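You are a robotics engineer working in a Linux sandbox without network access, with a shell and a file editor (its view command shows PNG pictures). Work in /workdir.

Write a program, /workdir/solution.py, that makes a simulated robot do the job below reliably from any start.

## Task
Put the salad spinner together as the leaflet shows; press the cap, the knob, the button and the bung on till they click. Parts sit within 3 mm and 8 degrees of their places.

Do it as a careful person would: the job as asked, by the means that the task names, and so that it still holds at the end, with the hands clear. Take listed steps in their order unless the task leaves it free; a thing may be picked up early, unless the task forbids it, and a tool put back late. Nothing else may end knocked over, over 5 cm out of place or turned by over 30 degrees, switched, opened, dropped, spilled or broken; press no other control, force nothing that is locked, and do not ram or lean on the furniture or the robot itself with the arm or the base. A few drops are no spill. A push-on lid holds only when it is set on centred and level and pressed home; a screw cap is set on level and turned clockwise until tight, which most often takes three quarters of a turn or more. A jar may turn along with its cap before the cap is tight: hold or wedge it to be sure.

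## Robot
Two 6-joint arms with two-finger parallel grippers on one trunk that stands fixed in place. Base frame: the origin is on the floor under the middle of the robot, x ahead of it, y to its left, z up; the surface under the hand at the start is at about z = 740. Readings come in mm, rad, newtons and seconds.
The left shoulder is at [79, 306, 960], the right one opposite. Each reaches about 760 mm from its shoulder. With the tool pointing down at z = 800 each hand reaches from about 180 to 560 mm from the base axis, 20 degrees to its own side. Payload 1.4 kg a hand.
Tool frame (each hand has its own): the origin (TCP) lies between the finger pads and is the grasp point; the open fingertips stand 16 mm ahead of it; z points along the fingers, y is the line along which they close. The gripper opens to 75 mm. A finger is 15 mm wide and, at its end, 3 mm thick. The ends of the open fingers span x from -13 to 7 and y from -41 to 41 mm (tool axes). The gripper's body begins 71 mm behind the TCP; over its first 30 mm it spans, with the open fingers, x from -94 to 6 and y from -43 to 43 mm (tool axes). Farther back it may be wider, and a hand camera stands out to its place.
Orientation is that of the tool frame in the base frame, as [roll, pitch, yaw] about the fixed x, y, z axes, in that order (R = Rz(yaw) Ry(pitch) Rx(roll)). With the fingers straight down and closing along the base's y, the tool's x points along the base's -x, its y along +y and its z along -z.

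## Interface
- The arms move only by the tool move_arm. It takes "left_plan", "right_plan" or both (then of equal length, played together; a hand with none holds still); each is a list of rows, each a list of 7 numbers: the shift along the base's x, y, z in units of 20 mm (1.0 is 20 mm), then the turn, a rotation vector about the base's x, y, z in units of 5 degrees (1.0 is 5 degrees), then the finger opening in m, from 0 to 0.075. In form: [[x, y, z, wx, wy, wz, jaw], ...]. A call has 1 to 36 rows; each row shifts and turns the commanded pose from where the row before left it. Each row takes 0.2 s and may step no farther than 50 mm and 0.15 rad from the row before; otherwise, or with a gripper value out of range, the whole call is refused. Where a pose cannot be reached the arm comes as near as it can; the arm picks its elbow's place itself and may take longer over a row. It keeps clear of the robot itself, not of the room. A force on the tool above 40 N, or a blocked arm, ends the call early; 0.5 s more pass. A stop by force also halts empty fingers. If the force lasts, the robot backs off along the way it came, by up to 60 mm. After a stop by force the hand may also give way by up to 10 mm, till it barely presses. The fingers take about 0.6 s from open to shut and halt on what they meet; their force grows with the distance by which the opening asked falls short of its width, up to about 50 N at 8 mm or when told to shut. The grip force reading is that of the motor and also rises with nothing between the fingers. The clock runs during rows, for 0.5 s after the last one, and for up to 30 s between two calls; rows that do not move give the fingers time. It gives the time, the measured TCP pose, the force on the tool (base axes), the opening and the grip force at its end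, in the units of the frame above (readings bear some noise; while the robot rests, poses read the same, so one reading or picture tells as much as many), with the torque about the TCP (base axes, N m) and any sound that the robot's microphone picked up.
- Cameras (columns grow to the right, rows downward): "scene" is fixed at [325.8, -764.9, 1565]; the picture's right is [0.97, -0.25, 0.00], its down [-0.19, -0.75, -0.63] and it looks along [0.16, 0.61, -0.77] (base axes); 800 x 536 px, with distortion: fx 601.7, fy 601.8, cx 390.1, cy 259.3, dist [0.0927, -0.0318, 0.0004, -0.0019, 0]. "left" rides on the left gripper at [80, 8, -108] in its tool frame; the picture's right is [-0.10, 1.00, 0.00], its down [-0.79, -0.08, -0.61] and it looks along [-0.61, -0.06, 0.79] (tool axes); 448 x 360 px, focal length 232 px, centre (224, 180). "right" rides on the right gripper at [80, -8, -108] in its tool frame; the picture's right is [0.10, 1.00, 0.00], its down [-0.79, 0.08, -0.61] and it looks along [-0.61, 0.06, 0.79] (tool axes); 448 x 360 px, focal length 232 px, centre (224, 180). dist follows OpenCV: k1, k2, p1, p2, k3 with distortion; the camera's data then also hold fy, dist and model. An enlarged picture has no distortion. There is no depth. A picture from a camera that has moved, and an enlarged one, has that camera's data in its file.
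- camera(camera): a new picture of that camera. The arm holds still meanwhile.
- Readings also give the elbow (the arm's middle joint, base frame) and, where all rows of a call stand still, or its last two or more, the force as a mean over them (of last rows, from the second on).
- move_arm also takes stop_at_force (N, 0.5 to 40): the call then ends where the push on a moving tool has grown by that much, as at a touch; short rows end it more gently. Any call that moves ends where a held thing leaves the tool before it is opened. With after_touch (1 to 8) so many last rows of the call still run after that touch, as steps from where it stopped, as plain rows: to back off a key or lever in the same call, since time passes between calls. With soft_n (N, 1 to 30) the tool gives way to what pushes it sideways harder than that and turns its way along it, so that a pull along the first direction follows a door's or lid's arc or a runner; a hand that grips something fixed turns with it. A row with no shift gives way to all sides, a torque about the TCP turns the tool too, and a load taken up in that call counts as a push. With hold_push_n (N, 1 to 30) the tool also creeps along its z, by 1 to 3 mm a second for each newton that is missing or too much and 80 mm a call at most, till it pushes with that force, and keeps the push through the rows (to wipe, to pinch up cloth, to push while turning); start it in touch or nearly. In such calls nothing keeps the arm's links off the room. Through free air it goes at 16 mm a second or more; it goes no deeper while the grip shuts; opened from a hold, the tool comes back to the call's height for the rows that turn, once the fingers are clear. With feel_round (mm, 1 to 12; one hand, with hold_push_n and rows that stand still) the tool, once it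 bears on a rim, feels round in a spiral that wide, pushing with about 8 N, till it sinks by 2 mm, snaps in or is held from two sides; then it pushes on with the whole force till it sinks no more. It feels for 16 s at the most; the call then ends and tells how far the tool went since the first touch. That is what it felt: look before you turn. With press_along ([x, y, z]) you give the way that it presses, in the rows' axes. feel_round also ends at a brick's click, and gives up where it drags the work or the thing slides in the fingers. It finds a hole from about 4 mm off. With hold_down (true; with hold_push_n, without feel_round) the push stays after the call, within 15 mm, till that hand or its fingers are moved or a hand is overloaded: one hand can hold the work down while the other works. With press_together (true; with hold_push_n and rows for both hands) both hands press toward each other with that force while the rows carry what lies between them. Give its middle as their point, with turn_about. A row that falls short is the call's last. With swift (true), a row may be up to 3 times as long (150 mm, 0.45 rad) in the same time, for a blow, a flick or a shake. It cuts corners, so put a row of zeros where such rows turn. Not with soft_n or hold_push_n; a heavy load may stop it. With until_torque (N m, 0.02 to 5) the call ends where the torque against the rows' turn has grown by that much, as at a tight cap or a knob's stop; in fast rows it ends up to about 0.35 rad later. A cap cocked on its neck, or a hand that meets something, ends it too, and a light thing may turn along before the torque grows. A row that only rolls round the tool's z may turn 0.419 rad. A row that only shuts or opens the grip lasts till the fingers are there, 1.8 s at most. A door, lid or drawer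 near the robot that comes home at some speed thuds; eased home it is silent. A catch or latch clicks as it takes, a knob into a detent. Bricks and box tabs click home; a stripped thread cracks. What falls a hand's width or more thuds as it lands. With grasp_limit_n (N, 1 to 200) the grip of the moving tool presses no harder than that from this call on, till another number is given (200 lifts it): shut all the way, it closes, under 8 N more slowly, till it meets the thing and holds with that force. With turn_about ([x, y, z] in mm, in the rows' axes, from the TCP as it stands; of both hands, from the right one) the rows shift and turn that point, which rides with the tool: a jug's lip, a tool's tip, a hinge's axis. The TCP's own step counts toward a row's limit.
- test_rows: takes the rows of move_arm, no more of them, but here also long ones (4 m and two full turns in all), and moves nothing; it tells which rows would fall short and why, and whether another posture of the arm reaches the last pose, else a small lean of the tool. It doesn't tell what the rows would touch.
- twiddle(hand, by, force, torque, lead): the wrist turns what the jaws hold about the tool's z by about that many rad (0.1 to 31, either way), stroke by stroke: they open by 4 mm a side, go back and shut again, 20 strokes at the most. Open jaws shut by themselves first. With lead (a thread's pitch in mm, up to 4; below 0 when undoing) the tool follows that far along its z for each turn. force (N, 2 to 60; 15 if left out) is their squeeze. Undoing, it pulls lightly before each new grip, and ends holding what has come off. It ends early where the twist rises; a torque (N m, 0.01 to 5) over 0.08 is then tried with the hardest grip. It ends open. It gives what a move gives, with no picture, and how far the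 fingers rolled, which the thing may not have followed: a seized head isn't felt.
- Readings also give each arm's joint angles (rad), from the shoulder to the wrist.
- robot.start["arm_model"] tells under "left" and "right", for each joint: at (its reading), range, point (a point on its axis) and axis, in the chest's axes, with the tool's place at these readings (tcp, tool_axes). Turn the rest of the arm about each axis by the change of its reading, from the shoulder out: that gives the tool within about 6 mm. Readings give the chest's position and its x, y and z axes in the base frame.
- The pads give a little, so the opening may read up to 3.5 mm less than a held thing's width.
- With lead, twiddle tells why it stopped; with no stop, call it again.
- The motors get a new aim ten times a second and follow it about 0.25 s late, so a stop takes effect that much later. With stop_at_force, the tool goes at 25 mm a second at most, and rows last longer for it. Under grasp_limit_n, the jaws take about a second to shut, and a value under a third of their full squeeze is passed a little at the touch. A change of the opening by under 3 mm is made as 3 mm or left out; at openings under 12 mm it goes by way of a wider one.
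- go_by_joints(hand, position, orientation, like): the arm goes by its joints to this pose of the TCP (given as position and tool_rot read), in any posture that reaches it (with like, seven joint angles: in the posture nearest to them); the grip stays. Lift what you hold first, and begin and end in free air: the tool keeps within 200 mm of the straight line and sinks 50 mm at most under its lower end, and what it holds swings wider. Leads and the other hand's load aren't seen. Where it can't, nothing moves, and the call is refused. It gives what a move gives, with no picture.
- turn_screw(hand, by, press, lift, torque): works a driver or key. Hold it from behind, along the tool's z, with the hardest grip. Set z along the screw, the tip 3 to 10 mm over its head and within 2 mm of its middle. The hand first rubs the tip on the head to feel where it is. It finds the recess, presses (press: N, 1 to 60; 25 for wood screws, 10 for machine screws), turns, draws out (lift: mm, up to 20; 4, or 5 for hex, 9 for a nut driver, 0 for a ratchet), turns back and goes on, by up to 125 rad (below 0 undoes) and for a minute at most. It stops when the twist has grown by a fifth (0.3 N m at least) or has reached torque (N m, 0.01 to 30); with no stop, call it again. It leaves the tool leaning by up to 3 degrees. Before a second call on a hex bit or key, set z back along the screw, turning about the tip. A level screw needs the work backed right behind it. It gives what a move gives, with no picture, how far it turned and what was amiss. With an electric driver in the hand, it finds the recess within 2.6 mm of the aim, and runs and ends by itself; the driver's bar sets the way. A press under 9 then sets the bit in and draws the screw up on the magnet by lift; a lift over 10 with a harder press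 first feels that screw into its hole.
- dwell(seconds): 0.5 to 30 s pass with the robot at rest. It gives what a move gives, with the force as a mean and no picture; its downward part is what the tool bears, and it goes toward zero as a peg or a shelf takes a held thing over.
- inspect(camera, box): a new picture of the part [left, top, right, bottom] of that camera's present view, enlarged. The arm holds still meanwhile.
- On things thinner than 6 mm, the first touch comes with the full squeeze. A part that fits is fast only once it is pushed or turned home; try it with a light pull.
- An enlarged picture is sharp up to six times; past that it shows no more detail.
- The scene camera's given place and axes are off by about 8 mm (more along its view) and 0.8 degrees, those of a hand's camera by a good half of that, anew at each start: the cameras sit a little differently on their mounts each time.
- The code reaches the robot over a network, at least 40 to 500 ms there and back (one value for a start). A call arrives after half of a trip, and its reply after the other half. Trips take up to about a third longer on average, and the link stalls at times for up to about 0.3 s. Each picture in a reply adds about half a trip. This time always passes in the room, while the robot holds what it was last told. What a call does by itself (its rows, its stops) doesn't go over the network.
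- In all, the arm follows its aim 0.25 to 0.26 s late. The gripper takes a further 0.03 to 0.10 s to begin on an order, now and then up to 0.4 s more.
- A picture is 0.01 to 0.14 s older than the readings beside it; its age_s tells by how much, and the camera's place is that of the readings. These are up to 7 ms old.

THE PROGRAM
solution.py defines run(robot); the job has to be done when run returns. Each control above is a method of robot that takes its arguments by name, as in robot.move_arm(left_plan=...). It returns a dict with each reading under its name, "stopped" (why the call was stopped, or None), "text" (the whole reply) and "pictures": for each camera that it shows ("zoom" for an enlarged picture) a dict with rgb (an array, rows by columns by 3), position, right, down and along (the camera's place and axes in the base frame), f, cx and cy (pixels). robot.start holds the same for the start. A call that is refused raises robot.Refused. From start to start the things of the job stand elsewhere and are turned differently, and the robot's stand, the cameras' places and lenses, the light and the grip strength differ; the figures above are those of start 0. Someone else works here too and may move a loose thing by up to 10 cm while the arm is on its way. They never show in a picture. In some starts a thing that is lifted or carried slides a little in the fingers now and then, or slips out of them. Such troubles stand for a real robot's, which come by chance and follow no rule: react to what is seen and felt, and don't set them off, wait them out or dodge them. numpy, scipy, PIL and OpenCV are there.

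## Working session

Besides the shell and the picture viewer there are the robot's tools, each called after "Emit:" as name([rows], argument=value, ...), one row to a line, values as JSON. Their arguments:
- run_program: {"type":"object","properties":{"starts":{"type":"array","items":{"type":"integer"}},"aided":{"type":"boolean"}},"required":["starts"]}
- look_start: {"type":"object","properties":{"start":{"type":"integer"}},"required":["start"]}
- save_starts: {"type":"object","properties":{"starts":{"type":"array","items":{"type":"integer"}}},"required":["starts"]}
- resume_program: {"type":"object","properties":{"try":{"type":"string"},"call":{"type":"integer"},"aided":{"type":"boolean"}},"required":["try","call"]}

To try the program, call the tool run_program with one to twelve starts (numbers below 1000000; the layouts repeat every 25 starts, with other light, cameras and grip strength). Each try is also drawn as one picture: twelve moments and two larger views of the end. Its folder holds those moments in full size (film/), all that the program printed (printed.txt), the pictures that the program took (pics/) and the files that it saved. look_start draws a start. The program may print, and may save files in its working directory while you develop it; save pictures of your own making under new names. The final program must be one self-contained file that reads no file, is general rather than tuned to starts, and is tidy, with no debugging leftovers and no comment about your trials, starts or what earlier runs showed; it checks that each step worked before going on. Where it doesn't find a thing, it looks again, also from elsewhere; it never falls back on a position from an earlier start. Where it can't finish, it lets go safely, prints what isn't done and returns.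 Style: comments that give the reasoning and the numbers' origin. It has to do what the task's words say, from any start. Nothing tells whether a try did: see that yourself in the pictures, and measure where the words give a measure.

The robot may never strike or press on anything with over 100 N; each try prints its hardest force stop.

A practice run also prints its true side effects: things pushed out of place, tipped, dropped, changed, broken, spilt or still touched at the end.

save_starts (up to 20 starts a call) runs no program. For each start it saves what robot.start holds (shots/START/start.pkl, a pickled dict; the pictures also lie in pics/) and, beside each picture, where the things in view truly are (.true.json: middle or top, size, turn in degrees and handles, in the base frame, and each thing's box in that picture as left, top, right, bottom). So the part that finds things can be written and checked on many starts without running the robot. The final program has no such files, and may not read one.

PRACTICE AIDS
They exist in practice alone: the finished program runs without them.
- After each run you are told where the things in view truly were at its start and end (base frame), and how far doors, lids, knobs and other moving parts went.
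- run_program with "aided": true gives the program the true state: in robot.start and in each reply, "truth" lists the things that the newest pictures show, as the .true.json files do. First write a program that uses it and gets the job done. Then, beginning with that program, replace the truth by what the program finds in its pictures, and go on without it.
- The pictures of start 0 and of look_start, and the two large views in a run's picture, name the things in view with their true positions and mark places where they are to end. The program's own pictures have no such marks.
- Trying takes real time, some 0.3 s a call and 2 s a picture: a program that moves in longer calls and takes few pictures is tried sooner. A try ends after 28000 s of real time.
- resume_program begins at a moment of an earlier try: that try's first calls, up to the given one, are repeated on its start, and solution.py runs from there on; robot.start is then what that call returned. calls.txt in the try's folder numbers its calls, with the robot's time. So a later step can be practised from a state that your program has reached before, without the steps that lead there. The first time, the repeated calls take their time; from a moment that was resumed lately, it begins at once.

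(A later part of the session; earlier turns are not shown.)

```bash
cd /workdir; wc -l src/* dev/*; cat src/10_geometry.py src/20_shapes.py
```

```text
    163 src/10_geometry.py
    197 src/20_shapes.py
    197 src/30_belief.py
    159 src/40_fitting.py
    300 src/50_planning.py
    188 src/60_bench.py
    204 src/80_handling.py
      0 dev/__pycache__
     67 dev/ba.py
     76 dev/base.py
      9 dev/build.py
     51 dev/camfit.py
     88 dev/devtools.py
     49 dev/errfit.py
     26 dev/errfit2.py
     48 dev/exp1.py
     32 dev/exp2.py
     12 dev/exp3.py
     52 dev/fingerfit.py
      3 dev/lg.sh
     13 dev/mont.py
     41 dev/plantest.py
     34 dev/shapes0.py
     22 dev/show.py
    124 dev/vis.py
   2155 total
import functools
import itertools

import cv2
import numpy as np
from scipy.spatial import ConvexHull, cKDTree
from scipy.spatial.transform import Rotation

# ======================================================================================
# Poses (4 x 4 matrices; mm and rad) and the arms' kinematics
# ======================================================================================

UP = np.array([0.0, 0.0, 1.0])
DEG = np.pi / 180


class Trouble(Exception):
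    """A step did not work out; the caller may try again."""


def norm(v):
    return np.linalg.norm(v, axis=-1)


def unit(v):
    v = np.asarray(v, float)
    return v / (norm(v)[..., None] + 1e-12)


def wrap(angle):
    return (angle + np.pi) % (2 * np.pi) - np.pi


def skew(v):
    return np.array([[0, -v[2], v[1]], [v[2], 0, -v[0]], [-v[1], v[0], 0]])


def rotation(vector):
    return cv2.Rodrigues(np.array(vector, float))[0]


def rotation_vector(R):
    return Rotation.from_matrix(R).as_rotvec()


def pose(position=(0, 0, 0), R=None):
    T = np.eye(4)
    T[:3, 3] = position
    if R is not None:
        T[:3, :3] = R
    return T


def about(axis, angle):
    """The pose, or stack of poses, that turns about axis 0, 1 or 2."""
    T = np.tile(np.eye(4), np.shape(angle) + (1, 1))
    i, j = (axis + 1) % 3, (axis + 2) % 3
    T[..., i, i] = T[..., j, j] = np.cos(angle)
    T[..., j, i] = np.sin(angle)
    T[..., i, j] = -np.sin(angle)
    return T


def inverse(T):
    return np.linalg.inv(T)


def put(T, points):
    return np.asarray(points, float) @ T[:3, :3].T + T[:3, 3]


def raised(T, height):
    return pose(UP * height) @ T


def nudged(T, step):
    """T shifted by step[:3] and turned about its own origin by step[3:]."""
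    return pose(T[:3, 3] + step[:3], rotation(step[3:]) @ T[:3, :3])


def step_to(goal, T):
    """The step that nudges T into goal."""
    return np.r_[goal[:3, 3] - T[:3, 3], rotation_vector(goal[:3, :3] @ T[:3, :3].T)]


def lever(offset):
    """Carries a small motion (shift, turn) of a body over to the point at this offset."""
    A = np.eye(6)
    A[:3, 3:] = -skew(offset)
    return A


def both(R):
    """Turns the shift and the turn of a small motion into other axes."""
    return np.kron(np.eye(2), R)


def tilt_of(T):
    return np.arccos(np.clip(T[2, 2], -1, 1))


def yaw_of(T):
    return np.arctan2(T[1, 0], T[0, 0])


def towards(axis):
    """The shortest turn that takes the z axis into this one."""
    side = np.cross(UP, axis)
    side = unit(side) if norm(side) > 1e-6 else np.array([1.0, 0, 0])
    return rotation(side * np.arccos(np.clip(axis[2], -1, 1)))


def leaning(heading, lean):
    """A tool that points down, leaning with its fingers along heading, the camera behind."""
    return about(2, heading) @ about(1, np.pi - lean)


# Lengths and ranges are those of robot.start["arm_model"]. The joints as counted here:
# azimuth, shoulder, elbow bend, wrist pitch, wrist swing, roll.
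ARM_BASE = {"left": np.array([60.0, 300, 960]), "right": np.array([60.0, -300, 960])}
SHOULDER_OUT, UPPER_ARM, FOREARM, FOREARM_KINK, WRIST_LINK = 20.0, 264.0, 252.2, 0.2402, 74.0
TCP_FROM_WRIST = np.array([44.0, 0, 165.5])
# The least bend keeps the arm 5 mm short of straight, where it could not correct its reach.
JOINT_LOW = np.array([-2.0, -1.536, 0.28, -1.536, -1.3, -2.059])
JOINT_HIGH = np.array([2.0, 2.059, 2.81, 1.536, 1.3, 2.059])


def joints_for(side, T, least_bend=0.0):
    """Joint angles for a tool pose or a stack of them. Beyond reach, the arm points that way."""
    wrist = T[..., :3, 3] - T[..., :3, :3] @ TCP_FROM_WRIST - ARM_BASE[side]
    azimuth = np.arctan2(wrist[..., 1], wrist[..., 0])
    local = about(2, -azimuth) @ T
    pitch = np.arctan2(local[..., 0, 2], local[..., 2, 2]) % (2 * np.pi)
    swing = -np.arcsin(np.clip(local[..., 1, 2], -1, 1))
    roll = np.arctan2(local[..., 1, 0], local[..., 1, 1])
    out = norm(wrist[..., :2]) - SHOULDER_OUT - WRIST_LINK * np.sin(pitch)
    up = wrist[..., 2] - WRIST_LINK * np.cos(pitch)
    cosine = (out ** 2 + up ** 2 - UPPER_ARM ** 2 - FOREARM ** 2) / (2 * UPPER_ARM * FOREARM)
    bend = np.arccos(np.clip(cosine, -1, np.cos(least_bend)))
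    shoulder = np.arctan2(out, up) - np.arctan2(FOREARM * np.sin(bend),
                                                UPPER_ARM + FOREARM * np.cos(bend))
    return np.stack([azimuth, shoulder, bend, pitch - shoulder - bend - FOREARM_KINK, swing, roll], -1)


def links_at(side, q):
    """The frames after each of the six joints, and last the tool's."""
    T, frames = pose(ARM_BASE[side]), []
    offsets = [(0, 0, 0), (SHOULDER_OUT, 0, 0), UP * UPPER_ARM, UP * FOREARM, UP * WRIST_LINK, (0, 0, 0)]
    for offset, axis, angle in zip(offsets, (2, 1, 1, 1, 0, 2), q + [0, 0, 0, FOREARM_KINK, 0, 0]):
        T = T @ pose(offset) @ about(axis, angle)
        frames.append(T)
    return frames + [T @ pose(TCP_FROM_WRIST)]


def tool_at(side, q):
    return links_at(side, q)[-1]


def joint_effects(side, q):
    """The tool's small motion (shift, turn) for each joint's."""
    *links, tool = links_at(side, q)
    axes = np.array([T[:3, axis] for T, axis in zip(links, (2, 1, 1, 1, 0, 2))])
    return np.c_[np.cross(axes, tool[:3, 3] - np.array(links)[:, :3, 3]), axes].T

# ======================================================================================
# Shapes: the parts, the boards and the hand
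# ======================================================================================


class Turned:
    """Solids of revolution about upright axes, each (x, y, profile).

    A profile lists (radius, height) from the bottom, up the outside and over the top.
    The circles at the radius `teeth` are those of a gear's jagged rim."""

    def __init__(self, *solids, teeth=None):
        bands, creases, cloud = [], [], []
        for x, y, profile in solids:
            p = np.array(profile, float)
            run = np.diff(p, axis=0)
            normals = unit(run[:, ::-1] * [1, -1])
            bands += [(x, y, *a, *b, *n) for a, b, n in zip(p, p[1:], normals)]
            closed = np.allclose(p[0], p[-1])
            for i, corner in enumerate(p[:len(p) - closed]):
                a, b = normals[i - 1 if i or closed else 0], normals[min(i, len(normals) - 1)]
                bend = np.arctan2(a[0] * b[1] - a[1] * b[0], a @ b)
                # A bend of under 20 degrees shows no edge; an open end meets another solid.
                if corner[0] > 0 and (abs(bend) > 20 * DEG or not closed and i in (0, len(p) - 1)):
                    creases.append((x, y, *corner, *a, *b, bend))
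        self.bands, self.creases, self.teeth = np.array(bands), np.array(creases), teeth
        for x, y, r0, z0, r1, z1, _, _ in bands:
            gap = np.clip(max(r0, r1) / 7, 3, 9)
            for share in np.linspace(0, 1, int(np.hypot(r1 - r0, z1 - z0) / gap) + 2):
                r = r0 + share * (r1 - r0)
                a = np.linspace(0, 2 * np.pi, int(2 * np.pi * r / gap) + 1, endpoint=False)
                cloud += zip(x + r * np.cos(a), y + r * np.sin(a), 0 * a + z0 + share * (z1 - z0))
        self.cloud = np.unique(np.round(cloud, 2), axis=0)
        self.radius, self.height = norm(self.cloud[:, :2]).max(), self.cloud[:, 2].max()
        self.middle = UP * self.height / 2
        self.size = np.hypot(self.radius, self.height / 2)

    def blocks(self, points, eye):
        """Which of the lines from the points to the eye run through the shape."""
        x0, y0, r0, z0, r1, z1 = self.bands[:, :6].T
        x, y, z = points[:, :1] - x0, points[:, 1:2] - y0, points[:, 2:] - z0
        dx, dy, dz = unit(eye - points).T[..., None]
        flat = z0 == z1
        with np.errstate(all="ignore"):
            t = -z / dz
            r = np.hypot(x + t * dx, y + t * dy)
            hit = flat & (t > 0) & ((r - r0) * (r - r1) <= 0)
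            slope = (r1 - r0) / np.where(flat, 1, z1 - z0)
            r = r0 + slope * z
            a, b = dx * dx + dy * dy - (slope * dz) ** 2, x * dx + y * dy - r * slope * dz
            root = np.sqrt(b * b - a * (x * x + y * y - r * r))
            for t in ((-b - root) / a, (-b + root) / a):
                share = (z + t * dz) / (z1 - z0)
                hit |= ~flat & (t > 0) & (share >= 0) & (share <= 1)
        return hit.any(1)

    def edges(self, eye, gap):
        """Points on the creases and outlines that the eye sees, their tangents, and their
        outward normals (zero where the edge is no outline)."""
        creases = self.creases
        if self.teeth and gap < 1.5:  # so fine a look would see the single teeth
            creases = creases[creases[:, 2] != self.teeth]
        counts = np.clip(2 * np.pi * creases[:, 2] / gap, 10, 240).astype(int)
        a = np.concatenate([np.arange(n) * 2 * np.pi / n for n in counts])
        c = np.repeat(creases, counts, axis=0)
        out = np.c_[np.cos(a), np.sin(a), 0 * a]
        points = out * c[:, 2:3] + c[:, [0, 1, 3]]
        sides = out * c[:, 4:5] + UP * c[:, 5:6], out * c[:, 6:7] + UP * c[:, 7:8]
        one, other = ((side * (eye - points)).sum(1) > 0 for side in sides)
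        rows = [np.c_[points, -out[:, 1], out[:, 0], 0 * a, sum(sides), one != other]
                [np.where(c[:, 8] > 0, one | other, one & other)]]
        for x, y, r0, z0, r1, z1, nr, nz in self.bands[self.bands[:, 6] > 0.05]:
            grazing = (r0 - nz * (eye[2] - z0) / nr) / np.hypot(eye[0] - x, eye[1] - y)
            if abs(grazing) >= 1:
                continue
            n = int(np.clip(np.hypot(r1 - r0, z1 - z0) / gap, 1, 40))
            for a in np.arctan2(eye[1] - y, eye[0] - x) + np.arccos(grazing) * np.array([-1, 1]):
                out = np.array([np.cos(a), np.sin(a), 0])
                run = out * (r1 - r0) + UP * (z1 - z0)
                rows.append(np.c_[out * r0 + (x, y, z0) + (np.arange(n)[:, None] + 0.5) / n * run,
                                  np.tile(np.r_[run, out * nr + UP * nz, 1], (n, 1))])
        rows = np.vstack(rows)
        rows = rows[~self.blocks(rows[:, :3] + 0.15 * rows[:, 6:9], eye)]
        return rows[:, :3], unit(rows[:, 3:6]), rows[:, 6:9] * rows[:, 9:]


class Wire:
    """Straight edges along paths of points."""

    def __init__(self, *paths):
        self.lines = [pair for path in paths for pair in itertools.pairwise(np.array(path, float))]
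        self.middle = np.mean(self.lines, axis=(0, 1))
        self.size = norm(np.array(self.lines) - self.middle).max()

    def edges(self, eye, gap):
        rows = [np.r_[a + share * (b - a), unit(b - a)] for a, b in self.lines
                for share in np.linspace(0, 1, int(norm(b - a) / gap) + 3)[1:-1]]
        rows = np.array(rows)
        return rows[:, :3], rows[:, 3:], 0 * rows[:, 3:]


def lathe(*profile, teeth=None):
    return Turned((0, 0, profile), teeth=teeth)


def pin(x, y, radius, foot, top):
    return x, y, [(radius, foot), (radius, top - 1), (radius - 1, top), (0, top)]


def socket(x, outer, inner, foot, top):
    return x, 0, [(outer, foot), (outer, top), (inner, top), (inner, foot)]


# The parts' measures come from enlarged pictures of them.
PLANET_PINS = [25.5 * np.array([np.cos(a), np.sin(a)]) for a in np.radians([90, 210, 330])]
BRAKE_X, BUNG_X, CRANK_X = -73.0, 73.0, 33.0
SHAPES = {
    "bowl": lathe((0, 0), (66, 0), (72, 5), (90, 100), (87, 100), (68.5, 5), (3.5, 5), (3.5, 30), (0, 30)),
    "basket": lathe((4.3, 0), (62, 0), (78, 78), (75.8, 78), (60.5, 4), (9, 4), (9, 20),
                    (4.3, 20), (4.3, 0)),
    "plate": lathe((0, 0), (72, 0), (72, 5.3), (79, 5.3), (79, 8.3), (6, 8.3), (6, 73), (5, 74), (0, 74)),
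    "lid": Turned((0, 0, [(6.4, 8), (92, 8), (92, 0), (95, 0), (95, 11), (53, 11), (53, 22),
                          (49.5, 22), (48, 20.5), (48, 11), (6.4, 11), (6.4, 8)]),
                  socket(BRAKE_X, 11, 6.3, 11, 25), socket(BUNG_X, 14.5, 11, 11, 18),
                  *[pin(x, y, 3, 11, 27) for x, y in PLANET_PINS]),
    "sun": lathe((6.4, 0), (11.6, 0), (11.6, 10), (9, 10), (9, 19), (6.4, 19), (6.4, 0), teeth=11.6),
    "planet": lathe((3.4, 0), (16.3, 0), (16.3, 10), (7, 10), (7, 19), (3.4, 19), (3.4, 0), teeth=16.3),
    "wheel": Turned((0, 0, [(6.6, 0), (47, 0), (47, 25), (12, 25), (12, 33), (6.6, 33), (6.6, 0)]),
                    pin(CRANK_X, 0, 3.6, 25, 41)),
    "collar": lathe((6.5, 0), (11, 0), (11, 9), (6.5, 9), (6.5, 0)),
    "knob": lathe((0, 17), (4.2, 17), (4.2, 0), (8, 0), (8, 17), (11.5, 29), (11.5, 42), (7, 47.5), (0, 49)),
    "cap": lathe((0, 9), (6.4, 9), (6.4, 0), (12, 0), (12, 12), (7, 14.2), (3.5, 14.8), (0, 15)),
    "plunger": lathe((0, 0), (6, 0), (6, 23), (0, 23)),
    "button": lathe((0, 17), (11.4, 17), (11.4, 0), (15, 0), (15, 20), (9, 22), (4.5, 22.75), (0, 23)),
    "bung": lathe((0, 0), (9, 0), (11, 6), (14.5, 6), (14.5, 9), (6.3, 9), (6.3, 22), (5.3, 23), (0, 23)),
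}
TABLE_Z, BOARD_Z = 740.0, 748.0
BOARD_HALF = np.array([167.5, 150.0])
BOARD = Wire([(x, y, 0) for x, y in BOARD_HALF * [(1, 1), (1, -1), (-1, -1), (-1, 1), (1, 1)]])


class Convex:
    """The hull of some points, thought larger by pad."""

    def __init__(self, points, pad=0.0):
        hull = ConvexHull(np.array(points, float))
        self.corners, self.pad = hull.points[hull.vertices], pad
        self.planes = np.unique(np.round(hull.equations, 4), axis=0)
        self.middle = (self.corners.min(0) + self.corners.max(0)) / 2
        self.size = norm(self.corners - self.middle).max() + pad

    def distance(self, points):
        """A lower bound of each point's distance, negative inside."""
        return (points @ self.planes[:, :3].T + self.planes[:, 3]).max(1) - self.pad

    def blocks(self, points, eye, margin):
        above = points @ self.planes[:, :3].T + self.planes[:, 3] - margin
        rate = (eye - points) @ self.planes[:, :3].T
        crossing = -above / np.where(rate == 0, 1e-9, rate)
        return np.where(rate < 0, crossing, 0).max(1, initial=0) < np.where(rate < 0, 1, crossing).min(1, initial=1)


def box(xs, ys, zs, pad=0.0):
    return Convex(list(itertools.product(xs, ys, zs)), pad)


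# A finger as its own camera shows it: (z, x of its slanting back, thickness). Its front
# edge runs straight at x = 6. The pad grips about the point PAD.
FINGER = [(13.2, -7.1, 3.0), (-11.8, -28.6, 7.6), (-45.5, -57.7, 21.9), (-71, -72, 26)]
PAD = np.array([-1.5, 0, 10])
HAND_BODY = box((-94, 6), (-43, 43), (-101, -71), 3)  # as the robot's description gives it
WRIST = Convex([(x, y, z) for z, r in ((-101, 32), (-190, 62), (-275, 62))
                for x in (-44 - r, -44 + r) for y in (-r, r)], 3)
BOOM = box((-15, 80), (-12, 12), (-126, -112), 3)
CAMERA_BOX = box((72, 101), (-19, 19), (-131, -102), 3)
SIGHT = Convex([(x, y, z) for x, z, r in ((70, -90, 3), (14, -8, 7)) for y in (-r, r) for x in (x - r, x + r)])  # camera to pads
ARM_LINK = box((-55, 55), (-45, 45), (-40, 300))


@functools.cache
def hand_pieces(width):
    """Convex pieces of the hand at this opening, in the tool's frame; the fingers come first."""
    pieces = []
    for side in (1, -1):
        rings = [[(x, side * (width / 2 + y), z) for x in (6, back) for y in (0, thick)]
                 for z, back, thick in FINGER]
        tip = [(6, side * (width / 2 + y), 16) for y in (0, 2.5)]
        pieces += [Convex(tip + rings[0] + rings[1]), Convex(rings[1] + rings[2] + rings[3])]
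    return pieces + [HAND_BODY, WRIST, BOOM, CAMERA_BOX]


def finger_edges(width):
    """The edges of the open fingers that their own camera sees best."""
    paths = [[(6, 2.5, 16), (6, 7.6, -11.8), (6, 21.9, -45.5)],
             [(4.7, 0.13, 16), (-7.1, -0.35, 13.2), (-36.5, 1.2, -20.9)]]
    return Wire(*[[(x, side * (width / 2 + y), z) for x, y, z in path] for path in paths for side in (1, -1)])wc: dev/__pycache__: Is a directory
```

```bash
cd /workdir; cat src/30_belief.py src/40_fitting.py
```

```text
# ======================================================================================
# What is believed of the cameras, arms and things: one Kalman filter over them all
# ======================================================================================


def spread(shift, turn):
    """Standard deviations of a pose, from mm and degrees (each one figure or three)."""
    return np.r_[np.broadcast_to(shift, 3), np.broadcast_to(turn, 3) * DEG]


class Belief:
    """The joint covariance of the errors of all members."""

    def __init__(self):
        self.cov, self.members = np.zeros((0, 0)), []

    def join(self, member, sigma):
        start = len(self.cov)
        self.cov = np.pad(self.cov, (0, len(sigma)))
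        self.members.append(member)
        slot = slice(start, len(self.cov))
        self.cov[slot, slot] = np.diag(np.square(sigma))
        return slot

    def fade(self, slot, keep, sigma):
        """Keeps a share of what is known of these errors, and adds fresh ones."""
        self.cov[slot] *= np.reshape(keep, (-1, 1))
        self.cov[:, slot] *= keep
        self.cov[slot, slot] += np.diag(np.square(sigma))

    def learn(self, J, info, pull):
        """Takes in a measurement of J @ errors, as its information and information @ value."""
        gain = self.cov @ J.T @ inverse(np.eye(len(J)) + info @ J @ self.cov @ J.T)
        self.cov -= gain @ info @ J @ self.cov
        self.cov = (self.cov + self.cov.T) / 2
        for member in self.members:
            member.correct((gain @ pull)[member.slot])

    def between(self, origin, frame):
        """The frame's pose in origin's, and how that depends on the errors."""
        (A, JA), (B, JB) = origin.frame(), frame.frame()
        return inverse(A) @ B, both(A[:3, :3].T) @ (JB - lever(B[:3, 3] - A[:3, 3]) @ JA)


class Frame:
    """An uncertain pose, relative to a parent or to the room."""

    def __init__(self, belief, local, sigma, parent=None):
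        self.belief, self.local, self.parent = belief, local, parent
        self.slot = belief.join(self, sigma)

    @property
    def pose(self):
        return self.parent.pose @ self.local if self.parent else self.local

    def frame(self):
        """The pose in the room, and its small motion for each error in the belief."""
        P, J = self.parent.frame() if self.parent else (np.eye(4), np.zeros((6, len(self.belief.cov))))
        J = lever(P[:3, :3] @ self.local[:3, 3]) @ J
        J[:, self.slot] += both(P[:3, :3])
        return P @ self.local, J

    def correct(self, step):
        self.local = nudged(self.local, step)

    def attach(self, parent):
        """Lets it ride on another parent from where it is."""
        self.local, J = self.belief.between(parent, self) if parent else self.frame()
        self.parent = parent
        self.belief.cov[self.slot] = J @ self.belief.cov
        self.belief.cov[:, self.slot] = self.belief.cov @ J.T

    def doubt(self, sigma):
        """It may have moved by so much, in its parent's axes."""
        self.belief.fade(self.slot, 1.0, sigma)

    def reset(self, local, sigma, parent=None):
        self.local, self.parent = local, parent
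        self.belief.fade(self.slot, 0.0, sigma)


class Thing(Frame):
    def __init__(self, belief, kind, name=None):
        super().__init__(belief, np.eye(4), np.zeros(6))
        self.kind, self.name, self.shape = kind, name or kind, SHAPES.get(kind, BOARD)
        self.known = False  # whether its pose means anything

    @property
    def middle(self):
        return put(self.pose, self.shape.middle)

    def lose(self):
        """It is no longer where it was thought to be; that place is kept as a hint."""
        self.attach(None)
        self.known = False

    def loosen(self, share=1.0):
        """Allows that it, and what it rides on, has been nudged."""
        if isinstance(self.parent, Arm):  # the pads hold it along y, but let it slide and swivel
            self.doubt(share * spread((2, 0.3, 2), (1.5, 6, 1.5)))
        elif self.parent:  # on its guide it has a few tenths of play, and spins
            self.doubt(share * spread((0.5, 0.5, 1), (0.7, 0.7, 7)))
        else:
            self.doubt(share * spread((2.5, 2.5, 0.3), (0.3, 0.3, 4)))
        if self.parent:
            self.parent.loosen(share)


def stated_pose(picture):
    axes = np.c_[picture["right"], picture["down"], picture["along"]]
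    return pose(picture["position"], Rotation.from_matrix(axes).as_matrix())


class Camera(Frame):
    def __init__(self, belief, name, picture, sigma, arm=None):
        self.mount = inverse(arm.read) @ stated_pose(picture) if arm else stated_pose(picture)
        super().__init__(belief, self.mount, sigma, arm)
        self.name, self.f, self.centre = name, picture["f"], np.array([picture["cx"], picture["cy"]])
        self.extent = np.array(picture["rgb"].shape[1::-1])
        self.distortion = np.array(picture.get("dist", np.zeros(5)), float)


class Arm:
    """An arm's readings, and the model of where its tool truly is.

    The truth differs from the readings by an offset in each joint, a sag that grows with
    the joint's lever arm, gear play, a shift of the arm's base, a shift of the fingers on
    the flange, and a small rest that changes as the arm travels. The sizes below are those
    that the hand cameras show when they look at the same things from many postures."""

    OFFSET, SAG, PLAY, BASE, FLANGE, REST = (slice(0, 6), slice(6, 12), slice(12, 18),
                                             slice(18, 21), slice(21, 24), slice(24, 30))
    BACKLASH = np.array([0.08, 0, 0, 0, 0.12, 0.07]) * DEG
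    PLAY_SIGMA = np.array([0.04, 0.02, 0.02, 0.04, 0.06, 0.05]) * DEG
    REST_SIGMA = spread(0.7, 0.13)

    def __init__(self, belief, side, start):
        self.belief, self.side, self.errors = belief, side, np.zeros(30)
        self.slot = belief.join(self, np.r_[
            np.array([0.4, 1, 1.7, 2.5, 1.2, 1.7]) * DEG, np.array([0, 0.6, 1.2, 0.8, 0.8, 0]) * DEG,
            self.PLAY_SIGMA, [9, 6, 6], [1, 0.7, 1], self.REST_SIGMA])
        self.read, self.lash, self.load = None, np.zeros(6), None
        self.take_reading(start)
        self.jaw = self.width  # the opening asked for
        # The hand cameras sit some 3 mm and 0.4 degrees off their stated mounts.
        self.camera = Camera(belief, side, start["pictures"][side], spread(3.5, 0.4), self)

    def take_reading(self, reply):
        self.width, self.force = reply[self.side + "_width"], np.array(reply[self.side + "_contact_force"])
        self.take_pose(pose(reply[self.side + "_position"],
                            Rotation.from_euler("xyz", reply[self.side + "_tool_rot"]).as_matrix()))

    def take_pose(self, read):
        q = joints_for(self.side, read)
        if self.read is not None:
            self.lash = np.clip(self.lash - (q - self.q), -self.BACKLASH, self.BACKLASH)
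            step = step_to(read, self.read)
            self.forget(self.PLAY, np.maximum(np.abs(q - self.q) - 0.001, 0) / 0.006, self.PLAY_SIGMA)
            self.forget(self.REST, np.full(6, norm(step[:3]) / 200 + norm(step[3:]) / 0.8), self.REST_SIGMA)
        self.read, self.q = read, q
        self.correct(0)

    def forget(self, part, travel, sigma):
        keep = np.exp(-travel)
        self.errors[part] *= keep
        start = self.slot.start
        self.belief.fade(slice(start + part.start, start + part.stop), keep, sigma * np.sqrt(1 - keep ** 2))

    def loosen(self, share=1.0):
        """Allows that the tool is farther off than the model has it, as under a push."""
        self.belief.fade(slice(self.slot.start + self.REST.start, self.slot.stop), 1.0, 3 * share * self.REST_SIGMA)

    def correct(self, step):
        self.errors += step
        self.effects = joint_effects(self.side, self.q)
        # Lever arms of the hand's weight, which acts near the wrist, in units of its reach.
        weight = lever(self.read[:3, :3] @ [-30, 0, -120]) @ self.effects
        self.levers = weight[2] / [1, 400, 400, 120, 60, 1]
        e = self.errors
        self.bias = e[self.OFFSET] + e[self.SAG] * self.levers + e[self.PLAY] + self.lash
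        self.pose = nudged(self.truly(self.q), e[self.REST])

    def truly(self, q):
        """The tool's true pose when the joints read q."""
        return pose(self.errors[self.BASE]) @ tool_at(self.side, q + self.bias) @ pose(self.errors[self.FLANGE])

    def joints(self, T, least_bend=0.0):
        """The joints' readings at a true tool pose, or at a stack of them."""
        T = pose(-self.errors[self.BASE]) @ T @ pose(-self.errors[self.FLANGE])
        return joints_for(self.side, T, least_bend) - self.bias

    def frame(self):
        J = np.zeros((6, len(self.belief.cov)))
        J[:, self.slot] = np.c_[self.effects, self.effects * self.levers, self.effects, np.eye(6, 3),
                                both(self.pose[:3, :3])[:, :3], np.eye(6)]
        return self.pose, J

# ======================================================================================
# Laying a shape's edges on those of a picture
# ======================================================================================

FAINT = 0.02  # an edge of this contrast (in log brightness) is as likely grain as not


class View:
    """A picture, free of distortion, with the camera that took it."""

    def __init__(self, camera, picture):
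        self.camera, self.rgb, self.f = camera, picture["rgb"], picture["f"]
        self.centre = np.array([picture["cx"], picture["cy"]]) - 0.5  # pixel middles are whole
        self.extent = np.array(self.rgb.shape[1::-1])
        if "dist" in picture:
            K = np.array([[self.f, 0, self.centre[0]], [0, self.f, self.centre[1]], [0, 0, 1]])
            lens = K * [[1, 1, 1], [1, picture["fy"] / self.f, 1], [1, 1, 1]]
            self.rgb = cv2.undistort(self.rgb, lens, np.array(picture["dist"], float), None, K)
        # In logarithms an edge is as strong in the shade as in the light; the added 25
        # keeps the grain of the darks down.
        red, green, blue = np.log(self.rgb.astype(np.float32) + 25).transpose(2, 0, 1)
        self.image = np.dstack([(red + green + blue) / 3, 1.5 * (red - green), green - blue])
        self.blurs = {}

    def pixels(self, points):
        return points[..., :2] / points[..., 2:] * self.f + self.centre

    def shows(self, points, border=3):
        u = self.pixels(points)
        return (points[..., 2] > 20) & np.all((u > border) & (u < self.extent - 1 - border), axis=-1)

    def blurred(self, sigma):
        sigma = round(sigma, 1)
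        if sigma not in self.blurs:
            self.blurs[sigma] = cv2.GaussianBlur(self.image, (0, 0), sigma)
        return self.blurs[sigma]

    def nearest_edges(self, u, normals, reach):
        """For each pixel, how far along its normal the likeliest edge lies, and how sure it is."""
        sigma = max(0.7, reach / 5)
        steps = np.arange(-1.5 * sigma - reach, reach + 1.6 * sigma, 0.7 * sigma)
        steps -= steps.mean()
        along = normals[:, ::-1] * [1, -1] * 1.5 * sigma
        at = np.float32((u + along * [[[-1]], [[0]], [[1]]]).reshape(-1, 1, 2)
                        + np.tile(normals, (3, 1))[:, None] * steps[:, None])
        cut = cv2.remap(self.blurred(sigma), at[..., 0], at[..., 1], cv2.INTER_CUBIC,
                        borderMode=cv2.BORDER_REPLICATE).reshape(3, len(u), -1, 3).mean(0)
        slope = norm(cut[:, 2:] - cut[:, :-2]) / 1.4
        before, here, after = slope[:, :-2], slope[:, 1:-1], slope[:, 2:]
        sure = here ** 2 / (here ** 2 + FAINT ** 2) * ((here >= before) & (here > after))
        best = (np.sqrt(here) * sure * np.exp(-0.5 * (steps[2:-2] / (0.6 * reach)) ** 2)).argmax(1)
        before, here, after, sure = (a[np.arange(len(u)), best] for a in (before, here, after, sure))
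        between = (before - after) / np.minimum(before - 2 * here + after, -1e-9)
        return steps[2:-2][best] + 0.35 * sigma * np.clip(between, -1, 1), sure

    def best_shifts(self, u, normals, cov, sigma, count):
        """The shifts that lay most of these pixels on edges that run their way."""
        scale = max(1.0, sigma / 1.3)
        image = cv2.resize(self.blurred(sigma), None, fx=1 / scale, fy=1 / scale, interpolation=cv2.INTER_LINEAR)
        gx, gy = (cv2.Sobel(image, -1, i, 1 - i, scale=sigma / scale / 8) for i in (1, 0))
        xx, xy, yy = (gx * gx).sum(2), (gx * gy).sum(2), (gy * gy).sum(2)
        r = int(min(3.5 * np.sqrt(np.diag(cov).max()) / scale + 2, 60))
        straight, slanted = (np.pad(a / (xx + yy + FAINT ** 2), r + 1) for a in (xx - yy, 2 * xy))
        score = np.zeros((2 * r + 1, 2 * r + 1), np.float32)
        for (x, y), (a, b) in zip(np.round((u + 0.5) / scale + 0.5).astype(int), normals):
            window = np.s_[y:y + 2 * r + 1, x:x + 2 * r + 1]
            score += (a * a - b * b) * straight[window] + 2 * a * b * slanted[window]
        shifts = np.moveaxis(np.mgrid[-r:r + 1, -r:r + 1][::-1], 0, -1) * scale
        score = score / len(u) - 0.012 * (shifts @ inverse(cov + np.eye(2) * scale ** 2) * shifts).sum(-1)
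        peaks = (score == cv2.dilate(score, np.ones((3, 3)))) & (score > score.max() - 0.15)
        return shifts[peaks][np.argsort(-score[peaks])[:count]]


class Fit:
    """The pose of a shape in one view, from a guess M (in the camera's frame) with covariance cov.

    hidden(points) tells which points other things cover. `match` is the share of the
    shape's edges that were found, `count` how many were looked for; `info` and `pull` are
    the measurement of the step from M."""

    def __init__(self, view, shape, M, cov, hidden, starts=3):
        self.view, self.shape, self.guess, self.hidden = view, shape, M, hidden
        self.depth = max(norm(put(M, shape.middle)), 50)
        self.px = view.f / self.depth  # pixels to the mm
        self.fine = max(2.0, 0.5 * self.px)  # the shapes are good to some tenths of a mm
        self.cov = cov + np.diag(spread(0.1, 0.05) ** 2)
        self.match, self.merit, self.count, self.surprise, self.pose = 0.0, -np.inf, 0, 0.0, M
        u, normals, motion, _ = self.sample(M, 5)
        if len(u) < 8:
            return
        # Of the doubt, a mere shift is searched for, and the rest sets how far to feel.
        shift = motion.mean(0)
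        shift_cov = shift @ self.cov @ shift.T
        gain = self.cov @ shift.T @ inverse(shift_cov)
        across = np.einsum("ni,nij->nj", normals, motion)
        rest = np.sqrt(np.mean((across @ (self.cov - gain @ shift @ self.cov) * across).sum(1)))
        reach = np.clip(2.5 * rest, 1.5 * self.fine, 24)
        shifts = [np.zeros(2)]
        if np.sqrt(np.trace(shift_cov)) > 0.6 * self.fine:
            u, normals, _, _ = self.sample(M, max(4, reach))
            if len(u) >= 8:
                shifts = view.best_shifts(u, normals, shift_cov, max(1, reach / 4), starts)
        for start in shifts:
            self.refine(gain @ start, reach)

    @property
    def good(self):
        # A shape laid on mere wood grain and shadows finds a third of its edges at the most.
        return self.match > 0.5 and self.count >= 14 and self.surprise < 25

    def sample(self, M, gap):
        """Pixels on the shape's edges, their normals, their motion with a step of M, and
        whether the normal points out of (1) or into (-1) an outline."""
        points, tangents, outward = self.shape.edges(inverse(M)[:3, 3], gap / self.px)
        points = put(M, points)
        keep = self.view.shows(points)
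        if keep.any():
            keep[keep] = ~self.hidden(points[keep])
        points, tangents, outward = points[keep], tangents[keep] @ M[:3, :3].T, outward[keep] @ M[:3, :3].T
        slide = np.concatenate([np.tile(np.eye(2), (len(points), 1, 1)),
                                -points[:, :2, None] / points[:, 2:, None]], 2) * self.view.f / points[:, 2:, None]
        normals = unit(np.einsum("nij,nj->ni", slide, tangents))[:, ::-1] * [1, -1]
        motion = np.concatenate([slide, np.cross((points - M[:3, 3])[:, None], slide)], 2)
        return self.view.pixels(points), normals, motion, np.sign(np.einsum("ni,nij,nj->n", normals, slide, outward))

    def refine(self, step, reach):
        # A seventh unknown takes up the blur and glare that swell an outline, by 0.4 px or so.
        x, prior = np.r_[step, 0], np.diag(np.full(7, 1 / 0.4 ** 2))
        prior[:6, :6] = inverse(self.cov)
        rounds = int(np.ceil(np.log(reach / self.fine) / np.log(1.5))) + 1
        for reach in [*np.geomspace(reach, self.fine, rounds), self.fine]:
            u, normals, motion, outward = self.sample(nudged(self.guess, x[:6]), max(4, reach))
            if len(u) < 8:
                return
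            J = np.c_[np.einsum("ni,nij->nj", normals, motion), outward]
            found, sure = self.view.nearest_edges(u, normals, reach)
            value = found + J[:, :6] @ x[:6]
            # Neighbouring points share their errors, so they count as 40 at the most.
            worth = sure * min(0.5, 40 / len(u)) / (reach / 5) ** 2
            for _ in range(4):
                miss = (value - J @ x) / (reach / 3)
                weight = worth / (1 + miss ** 2) ** 2
                info, pull = J.T @ (J * weight[:, None]), J.T @ (weight * value)
                x = np.linalg.solve(info + prior, pull)
        match = np.mean(sure / (1 + miss ** 4))
        merit = match - 0.01 * x @ prior @ x
        if merit > self.merit:
            self.match, self.merit, self.count, self.pose = match, merit, len(u), nudged(self.guess, x[:6])
            swell = info[:6, 6] / (info[6, 6] + prior[6, 6])
            info, pull = info[:6, :6] - np.outer(swell, info[6, :6]), pull[:6] - swell * pull[6]
            # No picture is trusted beyond the shape's own errors and a fifth of a pixel.
            side, line = 0.07 + 0.2 / self.px, unit(put(self.guess, self.shape.middle))
            floor = np.diag(np.r_[[side] * 3, [2 * side / self.shape.size] * 3] ** 2)
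            floor[:3, :3] += np.outer(line, line) * (0.5 * side * self.depth / self.shape.size) ** 2
            soften = inverse(np.eye(6) + info @ floor)
            self.info, self.pull = soften @ info, soften @ pull
            step = np.linalg.solve(self.info + prior[:6, :6], self.pull)
            self.surprise = step @ prior[:6, :6] @ step
```

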